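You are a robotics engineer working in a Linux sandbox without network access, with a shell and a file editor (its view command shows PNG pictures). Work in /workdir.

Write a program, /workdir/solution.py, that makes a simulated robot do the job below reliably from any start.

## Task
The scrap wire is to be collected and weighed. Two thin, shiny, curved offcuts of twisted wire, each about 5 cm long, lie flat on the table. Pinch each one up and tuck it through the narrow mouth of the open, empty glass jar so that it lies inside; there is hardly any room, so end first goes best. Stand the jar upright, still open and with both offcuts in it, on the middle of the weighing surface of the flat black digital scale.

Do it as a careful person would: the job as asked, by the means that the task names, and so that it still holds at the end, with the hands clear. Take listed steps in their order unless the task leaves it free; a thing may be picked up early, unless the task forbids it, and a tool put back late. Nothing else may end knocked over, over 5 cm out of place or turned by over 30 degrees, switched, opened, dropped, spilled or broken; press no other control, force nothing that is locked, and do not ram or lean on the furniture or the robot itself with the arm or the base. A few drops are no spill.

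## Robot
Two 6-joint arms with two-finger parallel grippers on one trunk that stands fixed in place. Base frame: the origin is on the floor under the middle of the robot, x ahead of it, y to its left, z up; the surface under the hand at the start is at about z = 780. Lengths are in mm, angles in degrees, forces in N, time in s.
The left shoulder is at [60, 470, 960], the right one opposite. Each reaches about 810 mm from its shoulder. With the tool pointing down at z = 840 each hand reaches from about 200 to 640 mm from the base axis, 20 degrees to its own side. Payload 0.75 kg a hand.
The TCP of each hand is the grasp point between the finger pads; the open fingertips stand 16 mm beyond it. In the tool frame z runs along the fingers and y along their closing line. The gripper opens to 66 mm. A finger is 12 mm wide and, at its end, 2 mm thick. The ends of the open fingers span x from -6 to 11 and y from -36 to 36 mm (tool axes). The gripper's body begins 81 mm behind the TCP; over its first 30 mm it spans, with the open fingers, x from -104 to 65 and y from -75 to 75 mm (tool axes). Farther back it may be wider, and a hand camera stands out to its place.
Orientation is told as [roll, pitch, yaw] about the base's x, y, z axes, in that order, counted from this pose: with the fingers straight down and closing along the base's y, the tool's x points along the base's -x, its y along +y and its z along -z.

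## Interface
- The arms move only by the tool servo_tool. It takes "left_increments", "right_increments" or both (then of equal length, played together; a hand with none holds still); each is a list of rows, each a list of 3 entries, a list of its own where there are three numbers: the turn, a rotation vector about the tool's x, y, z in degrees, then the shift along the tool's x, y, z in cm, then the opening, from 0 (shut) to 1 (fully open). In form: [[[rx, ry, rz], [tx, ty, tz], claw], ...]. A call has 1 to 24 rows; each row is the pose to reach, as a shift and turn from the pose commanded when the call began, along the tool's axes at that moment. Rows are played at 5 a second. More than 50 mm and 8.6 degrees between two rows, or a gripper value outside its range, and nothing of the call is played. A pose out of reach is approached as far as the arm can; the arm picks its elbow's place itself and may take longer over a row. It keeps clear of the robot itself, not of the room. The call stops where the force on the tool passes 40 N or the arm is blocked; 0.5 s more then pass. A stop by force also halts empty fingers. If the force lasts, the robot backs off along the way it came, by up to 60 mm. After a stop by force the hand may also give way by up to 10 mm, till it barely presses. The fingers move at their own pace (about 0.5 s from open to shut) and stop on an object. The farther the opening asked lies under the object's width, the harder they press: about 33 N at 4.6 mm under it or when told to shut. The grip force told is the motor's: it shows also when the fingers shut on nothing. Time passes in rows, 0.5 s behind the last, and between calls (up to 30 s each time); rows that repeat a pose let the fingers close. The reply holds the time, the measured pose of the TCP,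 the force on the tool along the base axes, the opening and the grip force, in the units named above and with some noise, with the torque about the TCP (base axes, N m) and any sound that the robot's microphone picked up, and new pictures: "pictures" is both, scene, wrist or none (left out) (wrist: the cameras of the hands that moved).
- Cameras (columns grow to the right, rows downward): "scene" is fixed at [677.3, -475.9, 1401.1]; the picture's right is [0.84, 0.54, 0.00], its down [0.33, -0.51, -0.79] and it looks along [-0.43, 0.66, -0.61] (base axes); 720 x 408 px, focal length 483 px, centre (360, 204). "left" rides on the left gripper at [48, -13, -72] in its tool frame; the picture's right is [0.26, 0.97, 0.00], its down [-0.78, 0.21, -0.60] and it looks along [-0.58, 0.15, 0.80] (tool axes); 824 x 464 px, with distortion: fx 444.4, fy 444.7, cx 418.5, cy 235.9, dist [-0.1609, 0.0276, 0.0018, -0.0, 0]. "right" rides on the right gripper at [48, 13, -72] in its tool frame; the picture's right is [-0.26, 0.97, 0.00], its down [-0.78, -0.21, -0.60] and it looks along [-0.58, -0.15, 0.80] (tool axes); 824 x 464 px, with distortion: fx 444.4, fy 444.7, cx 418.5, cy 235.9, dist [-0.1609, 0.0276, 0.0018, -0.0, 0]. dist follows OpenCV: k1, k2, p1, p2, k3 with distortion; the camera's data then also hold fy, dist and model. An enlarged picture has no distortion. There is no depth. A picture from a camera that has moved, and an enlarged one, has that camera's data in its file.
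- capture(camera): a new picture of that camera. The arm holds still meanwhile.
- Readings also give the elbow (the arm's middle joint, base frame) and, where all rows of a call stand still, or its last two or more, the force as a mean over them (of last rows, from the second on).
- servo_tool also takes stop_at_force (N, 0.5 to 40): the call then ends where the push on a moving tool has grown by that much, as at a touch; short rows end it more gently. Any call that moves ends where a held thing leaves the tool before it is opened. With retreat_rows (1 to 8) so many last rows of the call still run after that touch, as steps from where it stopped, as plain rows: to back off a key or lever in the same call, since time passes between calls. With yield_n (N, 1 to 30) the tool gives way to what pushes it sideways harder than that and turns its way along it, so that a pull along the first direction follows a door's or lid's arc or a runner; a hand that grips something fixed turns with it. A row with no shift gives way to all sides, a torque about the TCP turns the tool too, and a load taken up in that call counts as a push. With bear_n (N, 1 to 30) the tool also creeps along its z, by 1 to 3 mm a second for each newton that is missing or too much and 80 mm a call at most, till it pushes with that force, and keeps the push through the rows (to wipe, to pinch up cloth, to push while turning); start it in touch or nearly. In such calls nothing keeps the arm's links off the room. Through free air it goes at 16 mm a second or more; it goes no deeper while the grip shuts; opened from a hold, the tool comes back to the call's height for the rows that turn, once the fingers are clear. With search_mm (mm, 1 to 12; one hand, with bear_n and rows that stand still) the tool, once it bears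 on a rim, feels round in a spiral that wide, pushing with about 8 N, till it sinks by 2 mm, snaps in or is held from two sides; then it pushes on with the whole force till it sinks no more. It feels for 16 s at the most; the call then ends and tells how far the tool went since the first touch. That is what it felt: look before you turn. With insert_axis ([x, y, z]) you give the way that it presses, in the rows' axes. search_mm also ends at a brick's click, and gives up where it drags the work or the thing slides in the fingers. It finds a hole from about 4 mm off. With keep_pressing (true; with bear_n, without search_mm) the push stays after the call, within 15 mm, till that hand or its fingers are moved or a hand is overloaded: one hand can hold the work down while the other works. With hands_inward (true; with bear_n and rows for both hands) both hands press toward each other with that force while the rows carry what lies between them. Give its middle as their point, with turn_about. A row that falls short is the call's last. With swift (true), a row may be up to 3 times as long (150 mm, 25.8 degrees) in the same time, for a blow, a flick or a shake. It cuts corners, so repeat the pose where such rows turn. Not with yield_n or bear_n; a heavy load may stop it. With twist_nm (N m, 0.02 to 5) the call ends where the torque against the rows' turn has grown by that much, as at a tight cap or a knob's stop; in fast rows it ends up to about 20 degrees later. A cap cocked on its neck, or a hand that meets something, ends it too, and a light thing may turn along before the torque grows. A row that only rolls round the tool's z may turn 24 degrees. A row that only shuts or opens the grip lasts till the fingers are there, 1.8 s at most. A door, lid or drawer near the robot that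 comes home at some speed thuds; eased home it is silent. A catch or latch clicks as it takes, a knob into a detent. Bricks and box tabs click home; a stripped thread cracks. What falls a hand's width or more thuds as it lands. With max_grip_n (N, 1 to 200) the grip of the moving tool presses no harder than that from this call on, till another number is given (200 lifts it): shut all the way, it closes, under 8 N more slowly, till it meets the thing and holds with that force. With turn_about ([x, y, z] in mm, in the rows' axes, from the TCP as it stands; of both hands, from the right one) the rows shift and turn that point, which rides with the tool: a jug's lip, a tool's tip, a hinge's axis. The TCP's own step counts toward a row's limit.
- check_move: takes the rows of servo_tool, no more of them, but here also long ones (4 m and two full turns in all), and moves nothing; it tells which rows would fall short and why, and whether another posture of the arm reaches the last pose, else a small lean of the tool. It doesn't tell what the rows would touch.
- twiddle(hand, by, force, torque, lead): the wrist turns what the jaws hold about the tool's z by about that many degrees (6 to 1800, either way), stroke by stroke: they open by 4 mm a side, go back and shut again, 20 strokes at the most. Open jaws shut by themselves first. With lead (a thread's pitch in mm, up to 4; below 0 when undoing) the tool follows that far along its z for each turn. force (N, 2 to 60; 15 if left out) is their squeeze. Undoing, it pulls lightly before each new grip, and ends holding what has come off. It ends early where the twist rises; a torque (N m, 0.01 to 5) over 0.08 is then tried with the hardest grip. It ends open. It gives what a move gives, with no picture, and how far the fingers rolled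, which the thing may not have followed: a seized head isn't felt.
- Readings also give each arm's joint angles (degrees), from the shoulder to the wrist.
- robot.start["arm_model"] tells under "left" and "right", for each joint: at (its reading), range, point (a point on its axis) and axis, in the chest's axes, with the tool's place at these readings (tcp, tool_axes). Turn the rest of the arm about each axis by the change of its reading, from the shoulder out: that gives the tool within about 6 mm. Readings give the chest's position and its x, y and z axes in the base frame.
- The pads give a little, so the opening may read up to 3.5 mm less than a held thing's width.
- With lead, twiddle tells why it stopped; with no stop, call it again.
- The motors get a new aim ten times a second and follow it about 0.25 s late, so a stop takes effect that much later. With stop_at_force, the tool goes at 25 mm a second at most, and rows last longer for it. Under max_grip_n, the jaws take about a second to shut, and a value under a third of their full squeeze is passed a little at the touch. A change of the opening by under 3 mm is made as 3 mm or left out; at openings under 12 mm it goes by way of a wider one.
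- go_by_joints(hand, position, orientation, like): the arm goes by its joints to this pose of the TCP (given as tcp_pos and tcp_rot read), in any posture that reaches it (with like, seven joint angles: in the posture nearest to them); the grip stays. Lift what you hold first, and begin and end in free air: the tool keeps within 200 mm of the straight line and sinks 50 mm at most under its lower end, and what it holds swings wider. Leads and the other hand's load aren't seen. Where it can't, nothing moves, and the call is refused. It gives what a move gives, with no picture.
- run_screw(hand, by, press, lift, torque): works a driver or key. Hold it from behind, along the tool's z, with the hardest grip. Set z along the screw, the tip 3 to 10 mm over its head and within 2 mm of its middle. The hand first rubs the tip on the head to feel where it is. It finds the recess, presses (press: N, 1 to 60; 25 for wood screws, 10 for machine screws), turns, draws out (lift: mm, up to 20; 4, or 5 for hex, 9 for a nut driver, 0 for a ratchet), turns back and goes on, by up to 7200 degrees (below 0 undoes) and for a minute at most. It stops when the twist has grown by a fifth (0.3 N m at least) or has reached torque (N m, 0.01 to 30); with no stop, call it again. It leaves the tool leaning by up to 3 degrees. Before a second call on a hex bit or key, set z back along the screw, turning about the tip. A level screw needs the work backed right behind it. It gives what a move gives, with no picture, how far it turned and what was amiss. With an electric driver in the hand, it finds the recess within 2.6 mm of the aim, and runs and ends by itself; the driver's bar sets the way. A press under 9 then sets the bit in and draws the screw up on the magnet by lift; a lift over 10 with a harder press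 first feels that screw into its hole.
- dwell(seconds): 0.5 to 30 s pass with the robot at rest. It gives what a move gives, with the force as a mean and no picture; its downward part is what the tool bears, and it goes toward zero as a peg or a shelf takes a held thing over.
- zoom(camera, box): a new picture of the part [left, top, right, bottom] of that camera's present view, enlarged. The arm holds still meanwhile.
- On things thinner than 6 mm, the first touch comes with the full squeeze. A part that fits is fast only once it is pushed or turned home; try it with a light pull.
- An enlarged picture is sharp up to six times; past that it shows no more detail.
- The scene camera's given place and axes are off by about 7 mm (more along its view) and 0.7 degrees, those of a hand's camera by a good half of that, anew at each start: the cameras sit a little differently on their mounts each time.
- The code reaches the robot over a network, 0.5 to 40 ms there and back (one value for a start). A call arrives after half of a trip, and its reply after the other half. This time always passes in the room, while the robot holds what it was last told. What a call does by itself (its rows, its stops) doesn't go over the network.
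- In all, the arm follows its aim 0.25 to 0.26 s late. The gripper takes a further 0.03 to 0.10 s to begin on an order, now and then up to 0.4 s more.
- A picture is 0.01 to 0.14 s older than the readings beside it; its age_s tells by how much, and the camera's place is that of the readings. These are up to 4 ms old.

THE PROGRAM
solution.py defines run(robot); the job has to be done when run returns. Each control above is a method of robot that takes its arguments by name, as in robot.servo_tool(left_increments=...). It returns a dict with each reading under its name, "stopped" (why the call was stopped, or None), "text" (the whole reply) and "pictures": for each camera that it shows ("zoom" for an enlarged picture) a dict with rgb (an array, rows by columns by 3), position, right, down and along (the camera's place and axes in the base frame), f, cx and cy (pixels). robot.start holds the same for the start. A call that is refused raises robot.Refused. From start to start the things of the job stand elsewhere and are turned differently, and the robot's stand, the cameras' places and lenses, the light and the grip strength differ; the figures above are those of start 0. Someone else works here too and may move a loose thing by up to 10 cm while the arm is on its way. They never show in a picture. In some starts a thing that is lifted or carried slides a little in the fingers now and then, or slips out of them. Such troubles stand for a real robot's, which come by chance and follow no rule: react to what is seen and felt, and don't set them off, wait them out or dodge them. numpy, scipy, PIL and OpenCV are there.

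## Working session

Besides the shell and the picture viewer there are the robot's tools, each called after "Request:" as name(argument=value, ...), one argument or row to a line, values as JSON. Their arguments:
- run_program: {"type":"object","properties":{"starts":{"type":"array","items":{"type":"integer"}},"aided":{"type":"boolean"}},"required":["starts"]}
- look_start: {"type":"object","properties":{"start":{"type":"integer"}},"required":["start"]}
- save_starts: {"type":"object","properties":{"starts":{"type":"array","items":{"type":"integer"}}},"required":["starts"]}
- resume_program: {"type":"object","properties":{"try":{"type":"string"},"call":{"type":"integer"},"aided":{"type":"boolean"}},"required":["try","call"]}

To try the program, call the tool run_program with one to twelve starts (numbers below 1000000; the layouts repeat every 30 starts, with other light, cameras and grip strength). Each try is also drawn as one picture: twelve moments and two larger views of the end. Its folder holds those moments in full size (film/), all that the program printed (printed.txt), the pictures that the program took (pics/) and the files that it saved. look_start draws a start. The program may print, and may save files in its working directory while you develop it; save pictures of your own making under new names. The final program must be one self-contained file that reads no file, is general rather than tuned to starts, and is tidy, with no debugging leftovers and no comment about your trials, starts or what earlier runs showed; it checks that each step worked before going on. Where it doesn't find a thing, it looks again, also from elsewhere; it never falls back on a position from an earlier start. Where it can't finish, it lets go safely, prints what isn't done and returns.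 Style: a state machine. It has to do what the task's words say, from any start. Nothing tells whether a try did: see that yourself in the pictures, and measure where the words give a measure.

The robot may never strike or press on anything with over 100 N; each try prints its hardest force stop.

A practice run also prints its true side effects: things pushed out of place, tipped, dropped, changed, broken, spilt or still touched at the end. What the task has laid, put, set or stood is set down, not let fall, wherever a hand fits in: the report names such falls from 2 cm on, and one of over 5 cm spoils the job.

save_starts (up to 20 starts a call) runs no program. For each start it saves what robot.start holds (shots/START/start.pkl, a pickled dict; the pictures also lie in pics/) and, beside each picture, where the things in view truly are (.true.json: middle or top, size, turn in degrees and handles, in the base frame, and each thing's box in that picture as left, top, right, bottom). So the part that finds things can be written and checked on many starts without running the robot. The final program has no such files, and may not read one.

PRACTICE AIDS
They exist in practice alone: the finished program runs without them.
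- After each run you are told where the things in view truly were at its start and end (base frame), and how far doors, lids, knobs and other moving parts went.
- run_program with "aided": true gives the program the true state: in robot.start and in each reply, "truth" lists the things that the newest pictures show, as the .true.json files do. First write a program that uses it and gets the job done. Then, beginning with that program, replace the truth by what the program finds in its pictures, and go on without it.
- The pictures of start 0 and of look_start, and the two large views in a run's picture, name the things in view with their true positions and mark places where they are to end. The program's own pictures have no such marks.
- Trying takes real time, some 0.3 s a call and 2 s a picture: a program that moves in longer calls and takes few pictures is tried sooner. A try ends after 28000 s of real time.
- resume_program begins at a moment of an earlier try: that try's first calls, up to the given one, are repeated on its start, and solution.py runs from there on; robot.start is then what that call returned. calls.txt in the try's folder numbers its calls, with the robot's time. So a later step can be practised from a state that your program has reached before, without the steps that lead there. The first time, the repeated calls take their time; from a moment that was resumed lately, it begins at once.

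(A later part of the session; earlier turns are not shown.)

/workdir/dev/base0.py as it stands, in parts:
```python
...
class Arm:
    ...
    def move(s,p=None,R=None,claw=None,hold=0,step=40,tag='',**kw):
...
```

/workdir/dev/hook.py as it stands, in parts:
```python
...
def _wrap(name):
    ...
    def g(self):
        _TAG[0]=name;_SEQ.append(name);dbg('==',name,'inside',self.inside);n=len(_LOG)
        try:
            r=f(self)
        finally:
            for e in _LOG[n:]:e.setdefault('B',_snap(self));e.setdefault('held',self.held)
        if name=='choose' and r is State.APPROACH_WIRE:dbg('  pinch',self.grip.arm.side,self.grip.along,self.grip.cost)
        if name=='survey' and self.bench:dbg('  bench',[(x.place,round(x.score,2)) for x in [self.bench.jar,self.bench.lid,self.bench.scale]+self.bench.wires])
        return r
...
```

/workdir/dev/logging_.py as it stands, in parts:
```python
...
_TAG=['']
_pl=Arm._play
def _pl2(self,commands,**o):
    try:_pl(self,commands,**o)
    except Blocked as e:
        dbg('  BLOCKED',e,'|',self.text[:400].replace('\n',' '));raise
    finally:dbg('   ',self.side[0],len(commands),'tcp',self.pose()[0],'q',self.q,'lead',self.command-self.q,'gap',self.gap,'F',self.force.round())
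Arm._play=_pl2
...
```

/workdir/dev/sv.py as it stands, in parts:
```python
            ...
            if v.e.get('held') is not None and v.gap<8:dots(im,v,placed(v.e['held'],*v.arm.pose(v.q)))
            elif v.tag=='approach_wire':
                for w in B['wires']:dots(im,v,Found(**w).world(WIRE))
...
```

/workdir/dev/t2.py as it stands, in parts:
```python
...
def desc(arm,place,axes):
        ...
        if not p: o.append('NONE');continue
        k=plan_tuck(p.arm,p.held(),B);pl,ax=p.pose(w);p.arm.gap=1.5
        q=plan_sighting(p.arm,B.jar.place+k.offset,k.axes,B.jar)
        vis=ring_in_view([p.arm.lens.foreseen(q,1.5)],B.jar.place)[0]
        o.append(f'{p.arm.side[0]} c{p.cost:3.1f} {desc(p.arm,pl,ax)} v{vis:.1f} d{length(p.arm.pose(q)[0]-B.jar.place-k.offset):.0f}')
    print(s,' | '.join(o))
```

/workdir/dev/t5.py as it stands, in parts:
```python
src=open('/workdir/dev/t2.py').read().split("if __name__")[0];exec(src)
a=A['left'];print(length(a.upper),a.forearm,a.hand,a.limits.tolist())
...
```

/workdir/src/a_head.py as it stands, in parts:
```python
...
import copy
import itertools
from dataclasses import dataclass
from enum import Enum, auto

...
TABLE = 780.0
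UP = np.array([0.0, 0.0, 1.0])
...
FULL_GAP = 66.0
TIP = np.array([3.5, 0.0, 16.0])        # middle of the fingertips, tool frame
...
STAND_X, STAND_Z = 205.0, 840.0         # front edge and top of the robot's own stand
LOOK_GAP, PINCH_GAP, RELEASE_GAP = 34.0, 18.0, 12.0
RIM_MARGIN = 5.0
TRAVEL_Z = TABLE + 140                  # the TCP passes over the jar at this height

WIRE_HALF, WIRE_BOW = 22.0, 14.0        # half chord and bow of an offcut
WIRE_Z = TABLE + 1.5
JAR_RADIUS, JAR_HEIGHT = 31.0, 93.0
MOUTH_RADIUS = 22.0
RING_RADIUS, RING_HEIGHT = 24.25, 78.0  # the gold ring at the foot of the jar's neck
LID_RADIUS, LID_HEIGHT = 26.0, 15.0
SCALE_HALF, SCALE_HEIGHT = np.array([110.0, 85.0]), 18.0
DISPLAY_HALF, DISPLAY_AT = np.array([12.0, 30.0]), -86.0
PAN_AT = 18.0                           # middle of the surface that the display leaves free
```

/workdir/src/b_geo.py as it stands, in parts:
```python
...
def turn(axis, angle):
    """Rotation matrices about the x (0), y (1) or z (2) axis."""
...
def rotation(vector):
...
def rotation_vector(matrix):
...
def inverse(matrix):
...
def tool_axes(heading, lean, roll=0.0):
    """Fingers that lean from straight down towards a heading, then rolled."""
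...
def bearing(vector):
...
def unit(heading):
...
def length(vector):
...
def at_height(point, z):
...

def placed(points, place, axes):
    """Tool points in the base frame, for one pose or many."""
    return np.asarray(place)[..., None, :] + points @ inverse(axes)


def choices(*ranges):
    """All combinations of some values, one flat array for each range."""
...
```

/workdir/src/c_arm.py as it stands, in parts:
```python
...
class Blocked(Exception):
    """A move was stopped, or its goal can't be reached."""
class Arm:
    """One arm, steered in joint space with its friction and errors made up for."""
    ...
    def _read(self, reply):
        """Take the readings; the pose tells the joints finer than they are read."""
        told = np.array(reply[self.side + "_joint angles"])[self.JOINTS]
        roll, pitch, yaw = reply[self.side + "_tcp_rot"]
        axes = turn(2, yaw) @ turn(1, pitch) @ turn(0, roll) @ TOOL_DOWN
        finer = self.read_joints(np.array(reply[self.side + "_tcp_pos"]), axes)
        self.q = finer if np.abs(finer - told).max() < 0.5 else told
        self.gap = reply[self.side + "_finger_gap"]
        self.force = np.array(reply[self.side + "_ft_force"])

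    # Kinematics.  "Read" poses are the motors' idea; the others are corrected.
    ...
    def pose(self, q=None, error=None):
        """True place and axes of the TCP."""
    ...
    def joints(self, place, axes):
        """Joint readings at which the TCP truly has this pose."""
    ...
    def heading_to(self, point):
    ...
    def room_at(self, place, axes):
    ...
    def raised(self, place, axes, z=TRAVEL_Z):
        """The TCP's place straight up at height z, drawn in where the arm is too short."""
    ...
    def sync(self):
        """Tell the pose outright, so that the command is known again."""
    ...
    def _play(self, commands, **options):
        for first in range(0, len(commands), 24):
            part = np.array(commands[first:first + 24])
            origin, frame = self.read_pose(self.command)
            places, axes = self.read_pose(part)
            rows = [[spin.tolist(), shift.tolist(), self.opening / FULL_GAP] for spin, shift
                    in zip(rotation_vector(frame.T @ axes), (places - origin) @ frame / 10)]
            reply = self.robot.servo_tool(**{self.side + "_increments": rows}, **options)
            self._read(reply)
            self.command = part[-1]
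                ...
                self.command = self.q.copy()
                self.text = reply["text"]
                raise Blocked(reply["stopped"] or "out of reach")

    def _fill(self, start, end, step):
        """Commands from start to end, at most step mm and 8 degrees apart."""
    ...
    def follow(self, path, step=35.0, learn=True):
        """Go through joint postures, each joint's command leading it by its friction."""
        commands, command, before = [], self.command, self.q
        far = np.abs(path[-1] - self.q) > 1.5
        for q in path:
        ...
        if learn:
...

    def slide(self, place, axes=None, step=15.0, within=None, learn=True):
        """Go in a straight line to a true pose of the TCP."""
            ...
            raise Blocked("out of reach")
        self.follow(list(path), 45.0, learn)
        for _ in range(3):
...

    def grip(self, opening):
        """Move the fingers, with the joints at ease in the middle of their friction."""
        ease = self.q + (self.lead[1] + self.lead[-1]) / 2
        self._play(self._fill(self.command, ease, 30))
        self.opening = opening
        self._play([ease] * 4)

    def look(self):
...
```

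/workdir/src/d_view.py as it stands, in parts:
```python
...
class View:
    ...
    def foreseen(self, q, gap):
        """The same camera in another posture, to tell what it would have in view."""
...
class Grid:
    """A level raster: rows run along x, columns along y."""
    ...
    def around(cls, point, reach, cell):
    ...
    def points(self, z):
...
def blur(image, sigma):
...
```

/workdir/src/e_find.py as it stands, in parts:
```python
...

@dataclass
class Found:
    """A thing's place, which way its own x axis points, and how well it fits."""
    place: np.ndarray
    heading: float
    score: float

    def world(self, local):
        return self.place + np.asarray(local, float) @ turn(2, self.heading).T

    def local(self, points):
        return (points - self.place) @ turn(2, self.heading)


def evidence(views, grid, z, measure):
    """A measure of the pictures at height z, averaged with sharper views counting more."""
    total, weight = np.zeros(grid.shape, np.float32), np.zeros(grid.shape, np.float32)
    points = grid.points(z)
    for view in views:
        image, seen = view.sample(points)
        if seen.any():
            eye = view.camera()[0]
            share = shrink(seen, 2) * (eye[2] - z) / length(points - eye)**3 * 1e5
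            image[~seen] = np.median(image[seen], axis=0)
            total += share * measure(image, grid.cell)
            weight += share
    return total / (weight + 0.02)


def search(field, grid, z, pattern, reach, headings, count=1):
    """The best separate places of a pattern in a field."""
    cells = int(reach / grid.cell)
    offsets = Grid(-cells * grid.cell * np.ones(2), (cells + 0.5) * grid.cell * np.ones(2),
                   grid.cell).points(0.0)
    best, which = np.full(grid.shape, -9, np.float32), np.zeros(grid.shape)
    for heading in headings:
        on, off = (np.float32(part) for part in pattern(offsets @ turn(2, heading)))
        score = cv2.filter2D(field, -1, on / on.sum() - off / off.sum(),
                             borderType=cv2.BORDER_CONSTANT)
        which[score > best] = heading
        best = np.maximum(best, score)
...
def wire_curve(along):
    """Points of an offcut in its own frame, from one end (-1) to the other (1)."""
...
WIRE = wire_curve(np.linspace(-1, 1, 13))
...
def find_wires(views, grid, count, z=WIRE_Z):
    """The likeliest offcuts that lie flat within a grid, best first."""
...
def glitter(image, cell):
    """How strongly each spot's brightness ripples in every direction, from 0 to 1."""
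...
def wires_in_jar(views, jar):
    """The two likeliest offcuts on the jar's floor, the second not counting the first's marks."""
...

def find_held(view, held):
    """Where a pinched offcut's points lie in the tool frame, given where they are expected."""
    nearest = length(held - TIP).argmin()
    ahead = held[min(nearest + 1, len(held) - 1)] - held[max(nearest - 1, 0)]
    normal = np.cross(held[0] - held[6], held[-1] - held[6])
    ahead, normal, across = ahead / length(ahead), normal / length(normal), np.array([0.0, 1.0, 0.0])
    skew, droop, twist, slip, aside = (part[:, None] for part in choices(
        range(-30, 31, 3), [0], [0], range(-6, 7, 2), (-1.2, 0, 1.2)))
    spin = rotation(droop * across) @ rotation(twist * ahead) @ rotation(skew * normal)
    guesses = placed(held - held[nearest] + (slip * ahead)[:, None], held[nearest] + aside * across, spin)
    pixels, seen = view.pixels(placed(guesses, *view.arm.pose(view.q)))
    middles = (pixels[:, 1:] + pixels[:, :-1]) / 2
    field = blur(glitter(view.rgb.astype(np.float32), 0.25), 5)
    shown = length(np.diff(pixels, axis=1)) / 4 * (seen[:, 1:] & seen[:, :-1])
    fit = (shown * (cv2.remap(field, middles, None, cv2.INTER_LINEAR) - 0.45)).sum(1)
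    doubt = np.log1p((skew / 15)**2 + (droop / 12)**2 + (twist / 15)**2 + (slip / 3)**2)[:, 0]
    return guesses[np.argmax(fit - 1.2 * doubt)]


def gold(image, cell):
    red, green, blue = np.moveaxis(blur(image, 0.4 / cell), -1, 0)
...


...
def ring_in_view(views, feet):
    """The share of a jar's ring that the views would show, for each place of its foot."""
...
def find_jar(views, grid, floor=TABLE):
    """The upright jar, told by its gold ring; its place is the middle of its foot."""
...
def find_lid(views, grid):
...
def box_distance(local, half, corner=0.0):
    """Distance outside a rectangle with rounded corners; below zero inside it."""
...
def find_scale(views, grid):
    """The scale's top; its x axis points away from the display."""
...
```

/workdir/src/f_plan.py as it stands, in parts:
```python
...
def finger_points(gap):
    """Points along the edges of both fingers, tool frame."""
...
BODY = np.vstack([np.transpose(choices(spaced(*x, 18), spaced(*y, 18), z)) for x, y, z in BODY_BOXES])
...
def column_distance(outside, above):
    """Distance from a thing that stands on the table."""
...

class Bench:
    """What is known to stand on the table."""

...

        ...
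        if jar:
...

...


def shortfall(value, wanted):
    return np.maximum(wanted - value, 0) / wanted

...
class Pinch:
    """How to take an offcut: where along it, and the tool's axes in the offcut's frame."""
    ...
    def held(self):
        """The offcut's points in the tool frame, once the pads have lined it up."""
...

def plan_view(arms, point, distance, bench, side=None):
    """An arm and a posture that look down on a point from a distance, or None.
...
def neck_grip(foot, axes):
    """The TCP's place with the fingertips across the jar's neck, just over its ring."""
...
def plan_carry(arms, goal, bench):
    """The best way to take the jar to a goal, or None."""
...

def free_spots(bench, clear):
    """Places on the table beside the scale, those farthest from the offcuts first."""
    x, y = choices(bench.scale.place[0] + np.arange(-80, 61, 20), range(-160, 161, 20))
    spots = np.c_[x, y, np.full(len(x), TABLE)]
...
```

View /workdir/v.png

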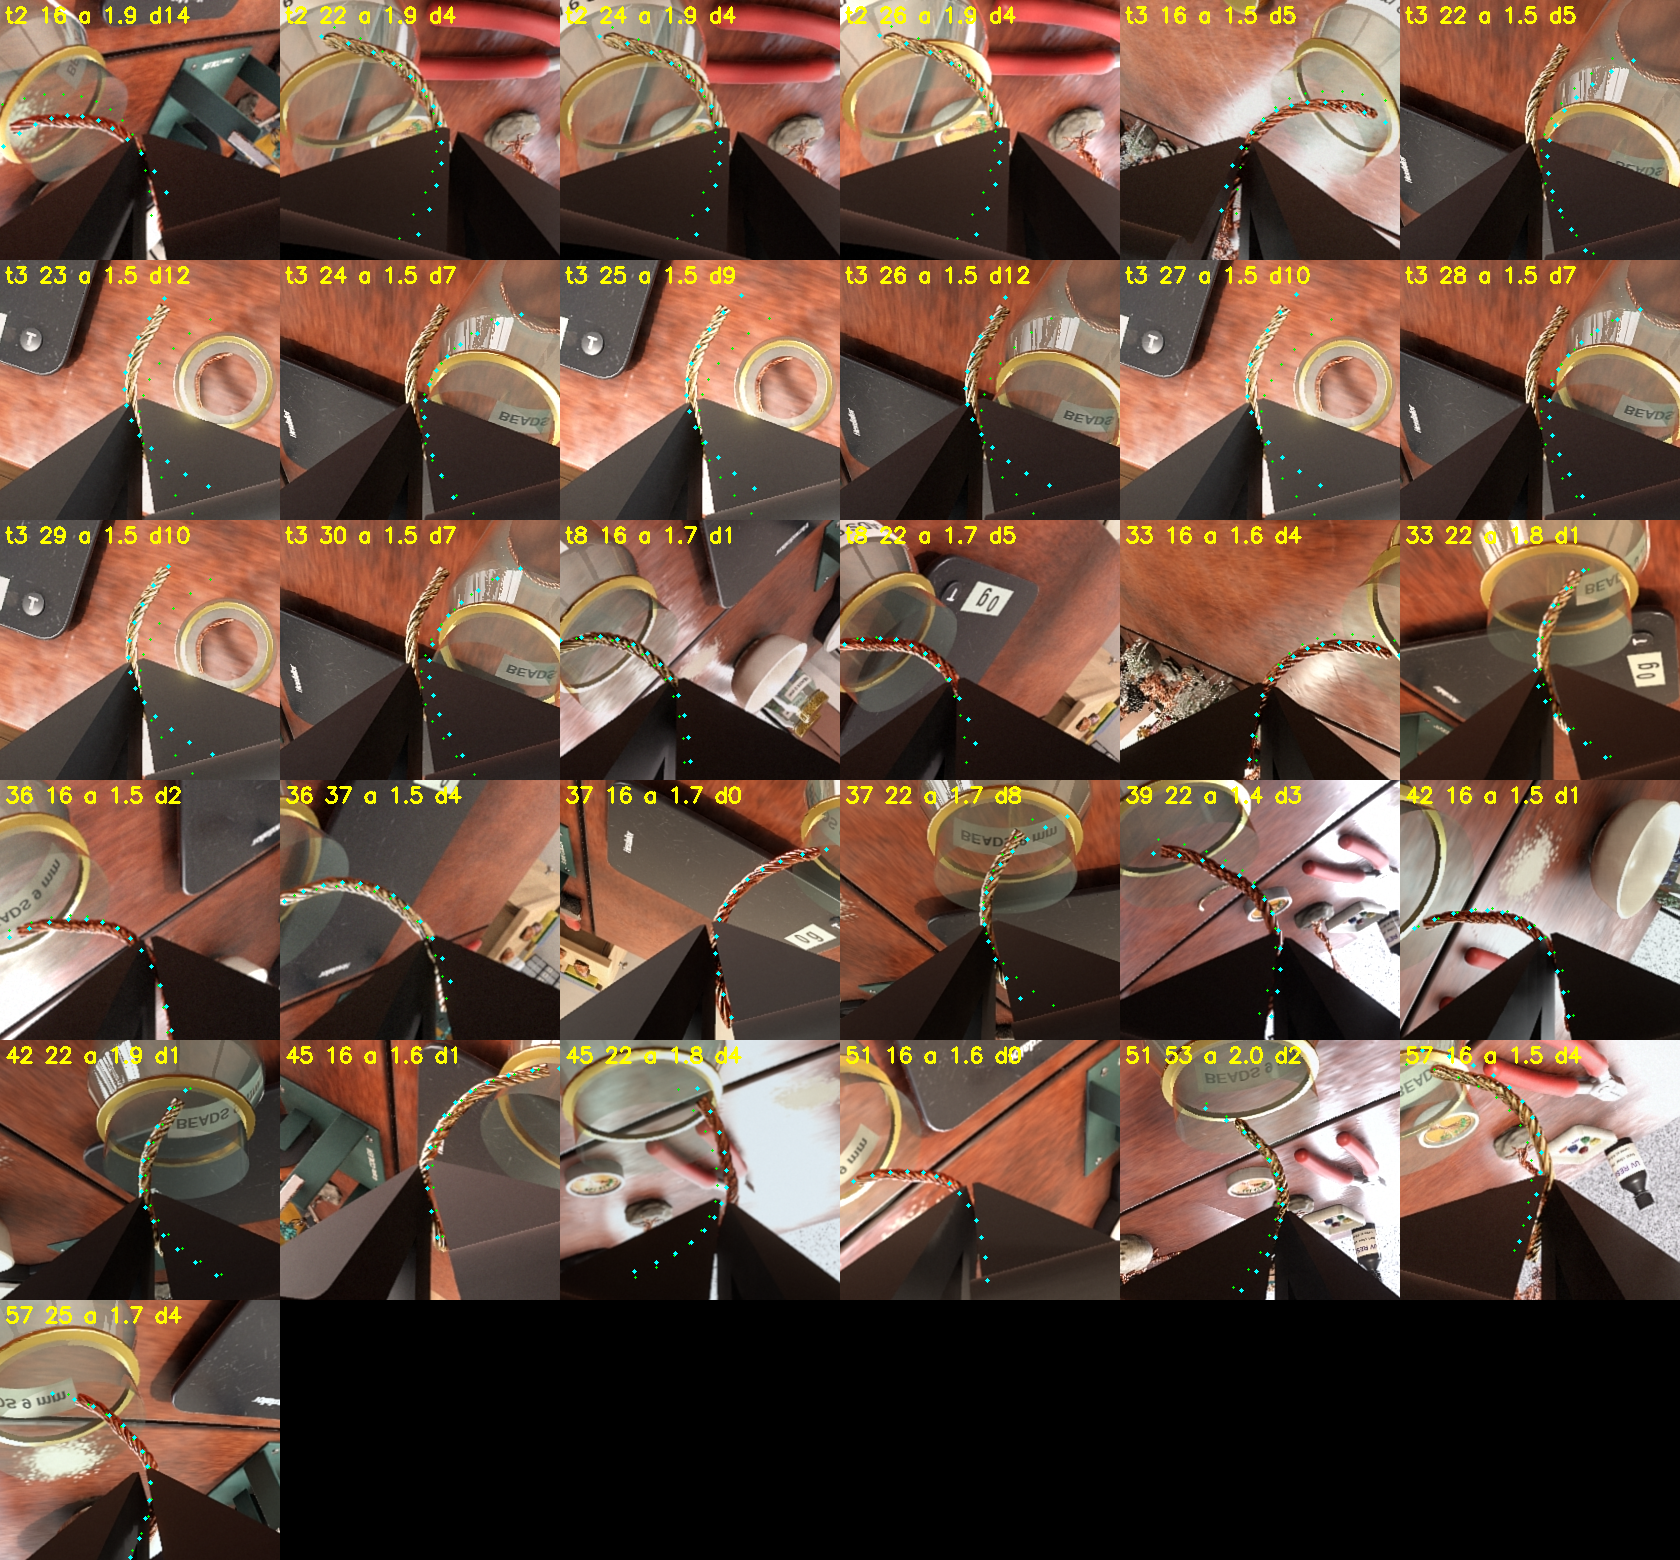

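```bash
cd /workdir && cp -r src /tmp/src_v1 && python - <<'E'
import re
def sub(f,a,b):
    t=open(f).read();assert t.count(a)==1,(f,a,t.count(a));open(f,'w').write(t.replace(a,b))
h='src/a_head.py'
sub(h,"import itertools\n","import itertools\nfrom collections import Counter\n")
sub(h,"""LOOK_GAP, PINCH_GAP, RELEASE_GAP = 34.0, 18.0, 12.0
RIM_MARGIN = 5.0
TRAVEL_Z = TABLE + 140                  # the TCP passes over the jar at this height
""","""TRAVEL_Z = TABLE + 155                  # the TCP passes over the jar at this height
LOOK_GAP, PINCH_GAP, RELEASE_GAP = 34.0, 18.0, 12.0
LOOK_RISE = 14.0                        # the last look at an offcut is from this far over the pinch
RIM_MARGIN = 5.0                        # kept between the fingers and the jar's rim
""")
sub(h,"""that the display leaves free
""","""that the display leaves free

# The least scores at which a thing counts as seen.
JAR_SURE, SCALE_SURE, WIRE_SURE, WIRE_MAYBE, INSIDE_SURE = 0.30, 0.30, 0.42, 0.22, 0.45
""")
c='src/c_arm.py'
sub(c,"""        self.force = np.array(reply[self.side + "_ft_force"])\n""","")
sub(c,"""                self.text = reply["text"]\n""","")
sub(c,"""        commands, command, before = [], self.command, self.q
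        far =""","""        path = np.clip(path, self.limits[:, 0] + 1, self.limits[:, 1] - 1)
        commands, command, before = [], self.command, self.q
        far =""")
sub(c,"self.follow(list(path), 45.0, learn)","self.follow(path, 45.0, learn)")
sub(c,'''    def grip(self, opening):
        """Move the fingers, with the joints at ease in the middle of their friction."""
        ease = self.q + (self.lead[1] + self.lead[-1]) / 2
        self._play(self._fill(self.command, ease, 30))
        self.opening = opening
        self._play([ease] * 4)
''','''    def grip(self, opening, press=0.0):
        """Move the fingers, the joints keeping only a share of their present push."""
        ease = self.q + (self.lead[1] + self.lead[-1]) / 2
        hold = ease + press * (self.command - ease)
        self._play(self._fill(self.command, hold, 30))
        self.opening = opening
        self._play([hold] * 4)
''')
e='src/e_find.py'
t=open(e).read()
a=t.index('def find_held');b=t.index('def gold')
t=t[:a]+'''def find_held(view, held):
    """Where a pinched offcut's points lie in the tool frame, given where they are expected."""
    nearest = length(held - TIP).argmin()
    ahead = held[min(nearest + 1, len(held) - 1)] - held[max(nearest - 1, 0)]
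    normal = np.cross(held[0] - held[6], held[-1] - held[6])
    skew, slip, aside = (part[:, None] for part in choices(range(-30, 31, 3), range(-6, 7, 2), (-1.2, 0, 1.2)))
    guesses = placed(held - held[nearest] + (slip * ahead / length(ahead))[:, None],
                     held[nearest] + aside * [0, 1, 0], rotation(skew * normal / length(normal)))
    pixels, seen = view.pixels(placed(guesses, *view.arm.pose(view.q)))
    middles = (pixels[:, 1:] + pixels[:, :-1]) / 2
    field = blur(glitter(view.rgb.astype(np.float32), 0.25), 5)
    shown = length(np.diff(pixels, axis=1)) / 4 * (seen[:, 1:] & seen[:, :-1])
    fit = (shown * (cv2.remap(field, middles, None, cv2.INTER_LINEAR) - 0.45)).sum(1)
    doubt = np.log1p((skew / 15)**2 + (slip / 3)**2)[:, 0]
    return guesses[np.argmax(fit - 1.2 * doubt)]


'''+t[b:]
open(e,'w').write(t)
sub('src/b_geo.py',"float)\n\n\n\ndef placed","float)\n\n\ndef placed")

p='src/f_plan.py'
t=open(p).read()
a=t.index('class Bench');b=t.index('def shortfall')
t=t[:a]+'''@dataclass
class Bench:
    """What is known to stand on the table."""
    jar: Found
    lid: Found
    scale: Found
    wires: list

    def distance(self, points, jar=True):
        """How near a set of points comes to the things that stand up from the table.

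        The back of the bench, beyond the things of the job, counts as crowded.
        """
        z = points[..., 2] - TABLE
        back = max([self.scale.place[0] + 160] + [thing.place[0] + 70 for thing in [self.jar] + self.wires])
        gaps = [column_distance(box_distance(self.scale.local(points), SCALE_HALF), z - SCALE_HEIGHT),
                column_distance(length((points - self.lid.place)[..., :2]) - LID_RADIUS, z - LID_HEIGHT),
                column_distance(back - points[..., 0], z - 120),
                column_distance(points[..., 0] - STAND_X, points[..., 2] - STAND_Z) - 8]
        if jar:
            gaps.append(column_distance(length((points - self.jar.place)[..., :2]) - JAR_RADIUS,
                                        points[..., 2] - self.jar.place[2] - JAR_HEIGHT))
        return np.min(gaps, axis=(0, -1))

    def clearance(self, place, axes, gap, jar=True):
        """How near the hand comes to anything, but for the fingers to the table."""
        body = placed(BODY, place, axes)
        return np.minimum.reduce([self.distance(body), body[..., 2].min(-1) - TABLE,
                                  self.distance(placed(finger_points(gap), place, axes), jar)])

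    def free_spots(self, start):
        """Places on the open table before the robot, the roomiest and nearest to a start first."""
        x, y = choices(range(300, 481, 20), range(-200, 161, 20))
        spots = np.c_[x, y, np.full(len(x), TABLE)]
        others = [thing for thing in [self.jar] + self.wires if thing is not start]
        apart = np.min([length(spots - thing.place) for thing in others] + [np.full(len(x), 180)], 0)
        free = (self.distance(spots[:, None], False) > JAR_RADIUS + 20) & (apart > 80)
        return spots[free][np.argsort((0.15 * length(spots - start.place) - apart)[free])]


'''+t[b:]
a=t.index('@dataclass\nclass Tuck');b=t.index('def plan_view')
t=t[:a]+'''@dataclass
class Tuck:
    """How to let an offcut go: the TCP's offset from the jar's foot, and its axes."""
    offset: np.ndarray
    axes: np.ndarray
    hover: float    # this much higher, the offcut clears the rim
    cost: float


def plan_tuck(arm, held, bench):
    """The best way to hang a held offcut end first into the jar, or None."""
    swing, lean, roll = choices(range(-60, 61, 15), range(20, 66, 5), range(-165, 180, 15))
    axes = tool_axes(arm.heading_to(bench.jar.place) + swing, lean, roll)
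    wire = held @ inverse(axes)
    middle = wire[..., :2].mean(1)
    for step in range(2, 30):
        farthest = length(wire[..., :2] - middle[:, None]).argmax(1)
        middle += (wire[np.arange(len(wire)), farthest, :2] - middle) / (step + 1)
    radius = length(wire[..., :2] - middle[:, None]).max(1)
    fingers = finger_points(RELEASE_GAP) @ inverse(axes)
    outside = length(fingers[..., :2] - middle[:, None]) - (MOUTH_RADIUS - RIM_MARGIN)
    height = (np.minimum(8 * outside, RIM_MARGIN) - fingers[..., 2]).max(1)
    offset = np.c_[-middle, JAR_HEIGHT + height]
    depth = -(height + wire[..., 2].mean(1))
    hover = 10 - (height + wire[..., 2].min(1))
    place = bench.jar.place + offset
    room = np.minimum(arm.room_at(place, axes), arm.room_at(place + hover[:, None] * UP, axes))
    cost = (radius - 8) / 3 - depth / 10 + 3 * shortfall(room, 15)**2 + np.abs(swing) / 90
    cost[(radius > MOUTH_RADIUS - 7) | (room < 0) | (depth < 0)] = np.inf
    for i in np.argsort(cost)[:40]:
        if cost[i] < np.inf and bench.clearance(place[i], axes[i], RELEASE_GAP, False) > 12:
            return Tuck(offset[i], axes[i], hover[i], cost[i])
    return None


def plan_sighting(arm, place, axes, jar):
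    """A posture with the same axes, near a place and no lower, that has the jar's ring in view."""
    shifts = np.transpose(choices(range(-120, 121, 15), range(-120, 121, 15), (0, 30, 60)))
    shown = ring_in_view([arm.lens.foreseen(arm.joints(place, axes), arm.gap)], jar.place - shifts)
    q = arm.joints(place + shifts, axes)
    return q[np.argmax(np.where(arm.room(q) > 0, shown - length(shifts) / 300, -9))]


def possible_pinches(arms, wire, bench, misses):
    """Each way to pinch an offcut, with how far behind its middle the fingers take it.

    Ways like those that have missed before cost more.
    """
    behind, sense, skew, lean, roll, tilt = choices((-0.65, -0.45, -0.25, 0, 0.25, 0.45, 0.65), (-1, 1),
                                                    (-15, 0, 15), range(5, 41, 5), (0, 180), (-7, 0, 7))
    along = -sense * behind
    tangent = bearing(sense[:, None] * (wire_curve(along + 0.01) - wire_curve(along - 0.01)))
    local = turn(2, tangent + skew) @ turn(0, tilt) @ tool_axes(0, lean, roll)
    place, axes = Pinch(None, along, local).pose(wire)
    plain = np.abs(skew) / 20 + np.abs(tilt) / 3 + np.abs(lean - 25) / 25 + (roll == 0)
    plain += sum(length(rotation_vector(miss.T @ axes)) < 18 for miss in misses)
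    for arm in arms:
        top = arm.raised(place, axes)
        room = np.minimum(arm.room_at(place, axes), arm.room_at(top, axes) + 5)
        usable = np.flatnonzero(room > 0)
        clear = np.min([bench.clearance(spot[usable], axes[usable], gap) for spot, gap in (
            (place, PINCH_GAP), (place + LOOK_RISE * UP, LOOK_GAP), ((place + top) / 2, LOOK_GAP))], 0)
        cost = plain[usable] + 3 * shortfall(room[usable], 15)**2 + 8 * shortfall(clear, 25)**2
        for i, price in zip(usable[clear > 6], cost[clear > 6]):
            yield Pinch(arm, along[i], local[i], price), behind[i]


def plan_pinch(arms, wire, bench, misses=()):
    """The best way to pinch up an offcut, or None.

    It is one that leads straight on to the jar, unless another is so much easier that
    it is worth laying the offcut down somewhere better first.
    """
    ways = list(possible_pinches(arms, wire, bench, misses))
    plans = [replace(pinch, cost=pinch.cost + abs(behind) + 3.5) for pinch, behind in ways]
    direct = [replace(pinch, cost=pinch.cost + 2 * abs(behind - 0.45)) for pinch, behind in ways if behind >= 0]
    for pinch in sorted(direct, key=lambda pinch: pinch.cost)[:40]:
        if tuck := plan_tuck(pinch.arm, pinch.held(), bench):
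            plans.append(replace(pinch, cost=pinch.cost + tuck.cost))
    return min(plans, key=lambda pinch: pinch.cost, default=None)


def plan_laying(pinch, wire, bench):
    """Where to lay a pinched offcut so that it is easy to take again; else where it was."""
    arm = pinch.arm
    for spot in bench.free_spots(wire)[:60]:
        for swing in (0, 180, 30, 210, -30, 150):
            laid = Found(at_height(spot, WIRE_Z), arm.heading_to(spot) + swing, wire.score)
            place, axes = pinch.pose(laid)
            if arm.room_at(place, axes) > 8 and bench.clearance(place, axes, PINCH_GAP) > 12:
                again = plan_pinch([arm], laid, bench)
                if again and again.cost < 2:
                    return laid
                break
    return wire


'''+t[b:]
a=t.index('\n\ndef free_spots(bench, clear)')
t=t[:a]
open(p,'w').write(t)
sub(h,"import dataclass\n","import dataclass, replace\n")
E
cat > src/g_job.py <<'E'


# ----------------------------------------------------------------- the job

class State(Enum):
    CALIBRATE = auto()
    SURVEY = auto()
    COUNT = auto()
    CHOOSE = auto()
    APPROACH = auto()
    PINCH = auto()
    AIM = auto()
    TUCK = auto()
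    LAY_DOWN = auto()
    CHECK_SCALE = auto()
    GRASP_JAR = auto()
    CARRY = auto()
    INSPECT = auto()
    RECOVER = auto()
    GIVE_UP = auto()
    WITHDRAW = auto()
    END = auto()


# How often a state may come round before the job is given up.
PATIENCE = {state: 24 for state in State} | {State.CALIBRATE: 4, State.SURVEY: 14, State.CHOOSE: 48}

# Left-hand poses that sweep the table: TCP place, swing from the arm's heading, lean, roll.
SWEEP = [(520, 160, 1020, 0, 20, 160), (460, 280, 980, 0, 15, 90), (320, 220, 1020, 0, 0, 40),
         (280, 100, 1020, 0, 0, -20), (300, 70, 1020, -70, 25, -120), (360, 10, 980, 80, 25, -40),
         (440, 130, 1020, 0, 38, -160)]


class Job:
    """Each state is the method of its name, which returns the next state."""

    def __init__(self, robot):
        self.robot = robot
        self.arms = [Arm(robot, "left"), Arm(robot, "right")]
        self.arm = self.arms[0]                 # the arm at work; the other one is parked
        self.bench = None
        self.views = []                         # a fresh sweep, not yet surveyed
        self.sweeps = self.vain_searches = 0
        self.wire = self.grip = self.held = self.hang = None
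        self.misses = []                        # the tool's axes at pinches that failed
        self.move = self.foot = None            # the jar's way, and its foot in the tool frame
        self.inside = 0
        self.on_scale = False

    def run(self):
        state, visits = State.CALIBRATE, Counter()
        while state is not State.END:
            visits[state] += 1
            if visits[state] > PATIENCE[state]:
                state = State.GIVE_UP
            try:
                state = getattr(self, state.name.lower())()
            except (Blocked, self.robot.Refused) as trouble:
                print(f"Trouble in {state.name}: {trouble}")
                state = {State.GIVE_UP: State.WITHDRAW, State.WITHDRAW: State.END}.get(state, State.RECOVER)
        if self.inside < 2:
            print(f"Not done: only {self.inside} of the 2 offcuts were seen in the jar.")
        if not self.on_scale:
            print("Not done: the jar was not seen standing on the middle of the scale.")

    # Moving.

    def travel(self, arm, goal):
        """Take an arm to a posture by way of a safe height, with the other arm out of its way."""
        if arm is not self.arm and np.abs(self.arm.q - Arm.PARK).max() > 5:
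            self.park(self.arm)
        self.arm = arm
        ends = []
        for q in (arm.q, goal):
            place, axes = arm.pose(q)
            share = np.linspace(0, 1, 4 if place[2] < TRAVEL_Z - 20 else 1)[:, None]
            ends.append(arm.joints(place + share * (arm.raised(place, axes) - place), axes))
        rise, fall = list(ends[0]), list(ends[1][::-1])
        for lift in (0, 3, 6, 10, 15, 20):
            arch = np.linspace(rise[-1], fall[0], 25)
            arch[:, 1] -= lift * np.sin(np.linspace(0, np.pi, 25))
            lowest = placed(np.vstack([BODY, finger_points(arm.gap)]), *arm.pose(arch))[..., 2].min(1)
            if lowest.min() > min(TRAVEL_Z - 20, lowest[0], lowest[-1]) - 3:
                break
        path = np.array(rise[1:] + list(arch[4:-1:4]) + fall)
        if not np.isfinite(path).all():
            raise Blocked("out of reach")
        arm.follow(path)

    def park(self, arm):
        self.travel(arm, Arm.PARK)
        arm.sync()

    def lay_wire(self, spot):
        """Lay the held offcut flat on the table."""
        arm = self.arm
        place, axes = self.grip.pose(spot)
        self.travel(arm, arm.joints(place + 22 * UP, axes))
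        arm.slide(place - 2 * UP, axes, step=5, learn=False)
        arm.grip(PINCH_GAP)
        arm.slide(place + 22 * UP, axes, learn=False)

    def stand_jar(self, goal, like):
        """Carry the held jar just high enough to clear the scale, and stand it on a goal."""
        arm = self.arm
        place, axes = arm.pose()
        last = turn(2, bearing(like[:, 1]) - bearing(axes[:, 1])) @ axes
        end = goal - last @ self.foot
        height = end[2] - goal[2] + TABLE + SCALE_HEIGHT + 14
        arm.slide(at_height(place, height), axes, step=8)
        arm.slide(at_height(end, height), last, step=20, within=2)
        arm.slide(end - 4 * UP, last, step=3, learn=False)
        if not self.holds_jar():
            raise Blocked("the jar is no longer held")
        arm.grip(FULL_GAP)
        arm.slide(end + 40 * UP, last, step=8, learn=False)
        self.bench.jar.place = goal

    # Looking and feeling.

    def look_at(self, point, distance, arms=None, side=None):
        """A list with a picture from above a point, or an empty one if no arm gets there."""
        plan = plan_view(arms or self.arms, point, distance, self.bench, side)
        if plan is None:
            return []
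        arm, q = plan
        if arm.opening > 0:
            arm.opening = FULL_GAP
        self.travel(arm, q)
        return [arm.look()]

    def sweep(self):
        """Pictures of the whole table from both hands, each time from somewhat different places."""
        shift = min(self.sweeps, 1) * 30 * unit(137.5 * self.sweeps)
        self.sweeps += 1
        views = []
        for arm in self.arms:
            mirror = np.sign(arm.shoulder[1])
            for x, y, z, swing, lean, roll in SWEEP:
                place = np.array([x, mirror * y, z], float)
                axes = tool_axes(arm.heading_to(place) + mirror * swing, lean, mirror * roll)
                if arm.room_at(place + shift, axes) > 0:
                    place += shift
                arm.opening = FULL_GAP
                self.travel(arm, arm.joints(place, axes))
                views.append(arm.look())
        return views

    def sees_jar(self, views, reach, around=None):
        """Whether the jar shows within reach of a place, its last one unless told; notes where."""
        if not views:
            return False
        place = self.bench.jar.place
        jar = find_jar(views, Grid.around(place if around is None else around, reach + 30, 1.0), place[2])
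        sure = jar.score > (JAR_SURE / 2 if length(jar.place - place) < 5 else JAR_SURE)
        if sure:
            self.bench.jar = jar
        return sure

    def sees_scale(self):
        """Whether the scale still stands where it did."""
        scale = self.bench.scale
        views = self.look_at(scale.place, 300)
        return bool(views) and scale_fits(views, scale)

    def offcuts_in_jar(self, expected):
        """How many offcuts show in the jar, from more sides if too few do; None without a jar."""
        counts = []
        for side in (None, 0, 120, 240):
            views = self.look_at(self.bench.jar.place + JAR_HEIGHT * UP, 135 if side is None else 160, side=side)
            if self.sees_jar(views, 100):
                counts.append(sum(wire.score > INSIDE_SURE for wire in wires_in_jar(views, self.bench.jar)))
                if counts[-1] >= expected:
                    break
        return max(counts, default=None)

    def holds_wire(self):
        return self.arm.opening == 0 and 0.7 < self.arm.gap < 8

    def holds_jar(self):
        return self.arm.opening == 0 and self.arm.gap > 35

    def pan(self):
        return self.bench.scale.world([PAN_AT, 0, 0])

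    # States.

    def calibrate(self):
        for arm in self.arms:
            self.park(arm)
        self.views = self.sweep()
        misfit, used = calibrate(self.arms, self.views)
        return State.SURVEY if misfit < 1 and len(used) >= 8 else State.CALIBRATE

    def survey(self):
        """Find everything afresh; each likely offcut is made sure of from close by."""
        views, self.views = self.views or self.sweep(), []
        table = Grid((220, -380), (660, 480), 1.5)
        scale = find_scale(views, Grid((200, -200), (680, 560), 3))
        jar = max((find_jar(views, table, floor) for floor in (TABLE, TABLE + SCALE_HEIGHT)),
                  key=lambda found: found.score)
        if jar.score < JAR_SURE or scale.score < SCALE_SURE:
            return State.SURVEY
        self.bench = bench = Bench(jar, find_lid(views, table), scale, [])
        for hint in find_wires(views, Grid((220, -380), (660, 320), 0.8), 6):
            if len(bench.wires) + self.inside < 2 and hint.score > WIRE_MAYBE:
                wire, = find_wires(self.look_at(hint.place, 200) or views, Grid.around(hint.place, 45, 0.8), 1)
                new = all(length(wire.place - other.place) > 5 for other in bench.wires)
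                if new and wire.score > WIRE_SURE and length(wire.place - jar.place) > JAR_RADIUS:
                    bench.wires.append(wire)
        self.vain_searches = 0 if bench.wires else self.vain_searches + 1
        return State.COUNT

    def count(self):
        expected = 2 - len(self.bench.wires)
        seen = self.offcuts_in_jar(expected)
        if seen is None:
            return State.SURVEY
        self.inside = min(seen, expected)
        return State.CHOOSE

    def choose(self):
        bench = self.bench
        if bench.wires:
            plans = [(pinch, wire) for wire in bench.wires
                     if (pinch := plan_pinch(self.arms, wire, bench, self.misses))]
            if plans:
                self.grip, self.wire = min(plans, key=lambda plan: plan[0].cost)
                return State.APPROACH
        elif self.inside < 2 and self.vain_searches < 3:
            return State.SURVEY
        elif length(bench.jar.place - self.pan()) < 6:
            return State.INSPECT
        elif move := plan_carry(self.arms, self.pan(), bench):
            self.move = move
            return State.CHECK_SCALE
        # The jar stands in the way of an offcut, or no one arm can take it to the scale.
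        for spot in bench.free_spots(bench.jar):
            if length(spot - bench.jar.place) > 40 and (move := plan_carry(self.arms, spot, bench)):
                self.move = move
                return State.GRASP_JAR
        return State.GIVE_UP

    def approach(self):
        """Come down over the offcut, having looked that the jar isn't in the way."""
        arm, wire, before = self.grip.arm, self.wire, self.bench.jar.place
        place, axes = self.grip.pose(wire)
        arm.opening = LOOK_GAP
        self.travel(arm, arm.joints(arm.raised(place, axes), axes))
        if self.sees_jar([arm.look()], 150, wire.place) and length(self.bench.jar.place - before) > 10:
            return State.CHOOSE
        arm.slide(place + LOOK_RISE * UP, axes, step=30)
        seen, = find_wires([arm.look()], Grid.around(wire.place, 45, 0.8), 1)
        if seen.score < WIRE_SURE:
            return State.SURVEY
        moved = length(seen.world(WIRE) - wire.world(WIRE)).max()
        wire.place, wire.heading = seen.place, seen.heading
        return State.PINCH if moved < 8 else State.CHOOSE

    def pinch(self):
        """Close the fingers on the offcut with their tips bearing on the table."""
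        arm = self.arm
        place, axes = self.grip.pose(self.wire)
        self.held = self.grip.held()
        self.misses.append(axes)
        arm.opening = PINCH_GAP
        arm.slide(place + 8 * UP, axes, within=2.5)
        arm.slide(place - 6 * UP, axes, step=4, learn=False)
        arm.grip(0, press=PRESS)
        arm.slide(place + 22 * UP, axes, step=8, learn=False)
        if not self.holds_wire():
            return State.CHOOSE
        self.misses.clear()
        self.held = find_held(arm.look(), self.held)
        return State.AIM

    def aim(self):
        """Turn the offcut end down near the jar, and look where the jar stands now."""
        arm, bench = self.arm, self.bench
        bench.wires = [wire for wire in bench.wires if wire is not self.wire]
        self.hang = hang = plan_tuck(arm, self.held, bench)
        if hang is None:
            return State.LAY_DOWN
        before = bench.jar.place
        self.travel(arm, plan_sighting(arm, before + hang.offset + hang.hover * UP, hang.axes, bench.jar))
        if not self.holds_wire():
            return State.RECOVER
        if self.sees_jar([arm.look()], 110):
            return State.TUCK if length(bench.jar.place - before) < 8 else State.AIM
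        if self.sees_jar(self.look_at(before + RING_HEIGHT * UP, 260, [arm]), 130):
            return State.AIM
        return State.LAY_DOWN

    def tuck(self):
        """Lower the offcut through the mouth, and let go only if the jar is still under it."""
        arm, bench, hang = self.arm, self.bench, self.hang
        place = bench.jar.place + hang.offset
        arm.slide(place + hang.hover * UP, hang.axes, within=2.5)
        arm.slide(place, hang.axes, step=8)
        views = [arm.look()]
        there = self.sees_jar(views, 20) or ring_in_view(views, bench.jar.place)[0] < 0.35
        centred = length((bench.jar.place + hang.offset - arm.pose()[0])[:2]) < 5
        if there and centred and self.holds_wire():
            arm.grip(RELEASE_GAP)
        arm.slide(place + hang.hover * UP, hang.axes)
        if self.holds_wire():
            return State.AIM
        arm.opening = FULL_GAP
        return State.COUNT

    def lay_down(self):
        self.lay_wire(plan_laying(self.grip, self.wire, self.bench))
        return State.SURVEY

    def check_scale(self):
        return State.GRASP_JAR if self.sees_scale() else State.SURVEY

    def grasp_jar(self):
        arm, bench, axes = self.move.arm, self.bench, self.move.first
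        before = bench.jar.place
        arm.opening = FULL_GAP
        self.travel(arm, arm.joints(neck_grip(before, axes) + 40 * UP, axes))
        if not self.sees_jar([arm.look()], 100):
            return State.SURVEY
        if length(bench.jar.place - before) > 8:
            return State.CHOOSE
        place = neck_grip(bench.jar.place, axes)
        arm.slide(place + 24 * UP, axes, within=1.5)
        arm.slide(place, axes, step=6)
        place, axes = arm.pose()
        self.foot = axes.T @ (bench.jar.place - place)
        self.on_scale = False
        arm.grip(0)
        return State.CARRY if self.holds_jar() else State.RECOVER

    def carry(self):
        self.stand_jar(self.move.goal, self.move.last)
        return State.COUNT

    def inspect(self):
        """The jar has been seen on the pan's place; that holds if the scale hasn't moved."""
        self.on_scale = self.sees_scale()
        return State.WITHDRAW if self.on_scale else State.SURVEY

    def recover(self):
        """Go on with what is still held; else let go, draw back and look again."""
        arm = self.arm
        if self.holds_jar():
            return State.CARRY
        if self.holds_wire():
            return State.AIM
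        arm.grip(FULL_GAP if arm.gap > 35 else max(arm.gap, PINCH_GAP))
        self.park(arm)
        return State.SURVEY if self.bench else State.CALIBRATE

    def give_up(self):
        """Put what is still held back where it was taken from."""
        if self.holds_jar():
            self.stand_jar(self.bench.jar.place, self.move.first)
        elif self.holds_wire():
            self.lay_wire(self.wire)
        return State.WITHDRAW

    def withdraw(self):
        arm = self.arm
        if self.holds_jar():
            place, axes = arm.pose()
            arm.slide(at_height(place, TABLE - (axes @ self.foot)[2]), step=3, learn=False)
            arm.grip(FULL_GAP)
        self.travel(arm, Arm.PARK)
        return State.END


PRESS = 0.75


def run(robot):
    Job(robot).run()
E
python - <<'E'
import re
t=open('/workdir/dev/logging_.py').read()
t=t.replace("_pl=Arm._play","""_rd=Arm._read
def _rd2(self,reply):
    _rd(self,reply);self.force=np.array(reply[self.side+'_ft_force']);self.text=reply.get('text','');self.t=reply['time_s']
Arm._read=_rd2
_pl=Arm._play""").replace("'F',self.force.round())","'F',self.force.round(),'t',self.t)").replace("self.text[:400]","self.text[:0]")
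t+='''
import builtins
def print(*a,**k):
    if 'file' in k:builtins.print(*a,**k)
    else:builtins.print(' '.join(map(str,a))[:400 if a and str(a[0]).startswith('cali') else 90]);builtins.print(*a,file=_OUT,flush=True)
'''
open('/workdir/dev/logging_.py','w').write(t)
t=open('/workdir/dev/hook.py').read()
t=t.replace("State.APPROACH_WIRE","State.APPROACH")
open('/workdir/dev/hook.py','w').write(t)
t=open('/workdir/dev/sv.py').read().replace("approach_wire","approach");open('/workdir/dev/sv.py','w').write(t)
t=open('/workdir/dev/t2.py').read()
t=t.replace("k=plan_tuck(p.arm,p.held(),B);pl,ax=p.pose(w);p.arm.gap=1.5\n","""k=plan_tuck(p.arm,p.held(),B);pl,ax=p.pose(w);p.arm.gap=1.5
        if not k:
            t=time.time();l=plan_laying(p,w,replace(B,wires=[x for x in B.wires if x is not w]))
            o.append(f'{p.arm.side[0]} c{p.cost:3.1f} {desc(p.arm,pl,ax)} RELAY {p.along} to {l.place[:2]} {l is w} {time.time()-t:.0f}s');continue
""").replace("B.jar.place+k.offset,k.axes","B.jar.place+k.offset+k.hover*UP,k.axes").replace("d{length(p.arm.pose(q)[0]-B.jar.place-k.offset):.0f}","h{k.hover:.0f} k{k.cost:.1f}")
open('/workdir/dev/t2.py','w').write(t)
E
time python dev/t2.py
```

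```text
0 r c0.6 sw -29 L 30 R  180 room 22 v1.0 h33 k0.0 | l c1.5 sw -64 L 25 R  180 room 26 v1.0 h32 k0.4
1 r c0.8 sw -20 L 25 R  180 room 18 v1.0 h32 k0.4 | r c1.3 sw 136 L 20 R  180 room 14 v1.0 h29 k1.1
2 r c0.9 sw -23 L 25 R  180 room 12 v1.0 h32 k0.4 | l c0.9 sw -46 L 30 R  180 room 24 v1.0 h33 k0.6
3 l c1.6 sw -18 L 25 R  180 room 16 v1.0 h32 k0.5 | r c4.3 sw  40 L 35 R  180 room 12 RELAY 0.25 to [ 480. -120.] False 2s
4 r c0.6 sw  32 L 35 R  180 room 19 v1.0 h33 k0.2 | l c2.1 sw -64 L 30 R  180 room 31 v1.0 h33 k0.7
5 r c1.7 sw -17 L 25 R  180 room 13 v1.0 h30 k0.8 | r c0.8 sw  11 L 25 R  180 room 15 v1.0 h30 k0.8
6 r c0.8 sw -84 L 30 R  180 room 25 v1.0 h33 k0.6 | l c4.6 sw  32 L 10 R  180 room 30 v1.0 h30 k2.1
7 r c1.0 sw  28 L 30 R  180 room 14 v1.0 h33 k0.7 | r c4.2 sw  26 L 35 R  180 room 17 RELAY 0.25 to [ 480. -160.] False 2s
8 r c0.8 sw -14 L 25 R  180 room 15 v1.0 h32 k0.4 | r c0.8 sw -44 L 25 R  180 room 27 v1.0 h32 k0.4
9 r c8.1 sw  32 L 35 R  180 room  1 RELAY 0.65 to [ 420. -160.] False 2s | r c4.9 sw  20 L 35 R  180 room 10 RELAY 0.65 to [ 480. -140.] False 2s
10 r c1.3 sw  97 L 20 R -180 room 23 v1.0 h32 k0.6 | l c3.6 sw -36 L 40 R   -0 room 16 v1.0 h36 k0.1
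11 r c1.4 sw 136 L 20 R -180 room 26 v1.0 h29 k1.2 | r c0.8 sw  59 L 25 R -180 room 31 v1.0 h32 k0.4
12 r c0.7 sw -34 L 35 R  180 room 14 v1.0 h37 k-0.1 | r c3.8 sw  19 L 25 R  180 room 21 RELAY 0.25 to [ 300. -200.] False 2s
13 r c1.6 sw  76 L 25 R  180 room 16 v1.0 h30 k0.6 | l c0.8 sw -34 L 25 R  180 room 16 v1.0 h32 k0.4
14 r c0.9 sw -25 L 30 R  180 room 10 v1.0 h33 k-0.0 | l c2.3 sw  15 L 10 R  180 room 12 v1.0 h31 k1.1
15 l c4.5 sw  38 L 20 R   -0 room  8 v1.0 h29 k1.3 | r c0.5 sw  84 L 35 R  180 room 20 v1.0 h32 k0.1
16 r c2.5 sw 108 L 25 R -180 room 24 v1.0 h30 k0.9 | l c0.8 sw -80 L 25 R  180 room 28 v1.0 h30 k0.8
17 r c0.8 sw  17 L 35 R -180 room 17 v1.0 h34 k-0.1 | r c1.1 sw  67 L 35 R  180 room  9 v1.0 h32 k0.2
18 r c0.9 sw  64 L 35 R  180 room 11 v1.0 h35 k-0.1 | l c0.8 sw-112 L 35 R  180 room 26 v1.0 h33 k0.4
19 r c0.8 sw -24 L 25 R  180 room 16 v1.0 h32 k0.4 | r c1.0 sw  35 L 25 R  180 room 18 v1.0 h32 k0.4
20 r c0.6 sw -14 L 25 R  180 room 14 v1.0 h30 k0.6 | r c0.5 sw  33 L 35 R  180 room 18 v1.0 h32 k0.1
21 r c0.5 sw  55 L 35 R  180 room 28 v1.0 h32 k0.1 | r c5.5 sw  20 L 35 R  180 room 15 RELAY 0.65 to [ 480. -200.] False 1s
22 r c0.8 sw -17 L 30 R  180 room 15 v1.0 h33 k0.6 | r c4.2 sw  24 L 35 R  180 room 17 RELAY -0.25 to [ 360. -180.] False 2s
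23 r c0.9 sw  -9 L 25 R  180 room 11 v1.0 h34 k0.3 | r c1.0 sw -14 L 25 R  180 room 10 v1.0 h30 k0.6
24 r c0.6 sw  13 L 35 R  180 room 13 v1.0 h32 k0.1 | l c1.0 sw-104 L 25 R  180 room 21 v1.0 h30 k0.9
25 r c1.0 sw  15 L 30 R -180 room 11 v1.0 h32 k0.2 | r c0.7 sw  62 L 35 R  180 room 33 v1.0 h33 k0.3
26 r c0.6 sw  81 L 35 R  180 room 25 v1.0 h33 k0.2 | l c0.6 sw  54 L 35 R  180 room 29 v1.0 h33 k0.2
27 r c4.0 sw -75 L 25 R  180 room 18 RELAY -0.45 to [ 480. -180.] False 2s | l c1.6 sw -16 L 25 R  180 room 12 v1.0 h30 k0.9
28 r c2.1 sw -58 L 20 R  180 room 30 v1.0 h29 k1.2 | l c2.1 sw -12 L 20 R  180 room 13 v1.0 h32 k0.6
29 r c0.8 sw  34 L 25 R  180 room 15 v1.0 h32 k0.4 | l c0.5 sw  36 L 35 R  180 room 23 v1.0 h32 k0.1
real	2m4.409s
user	2m2.670s
sys	0m1.767s
```

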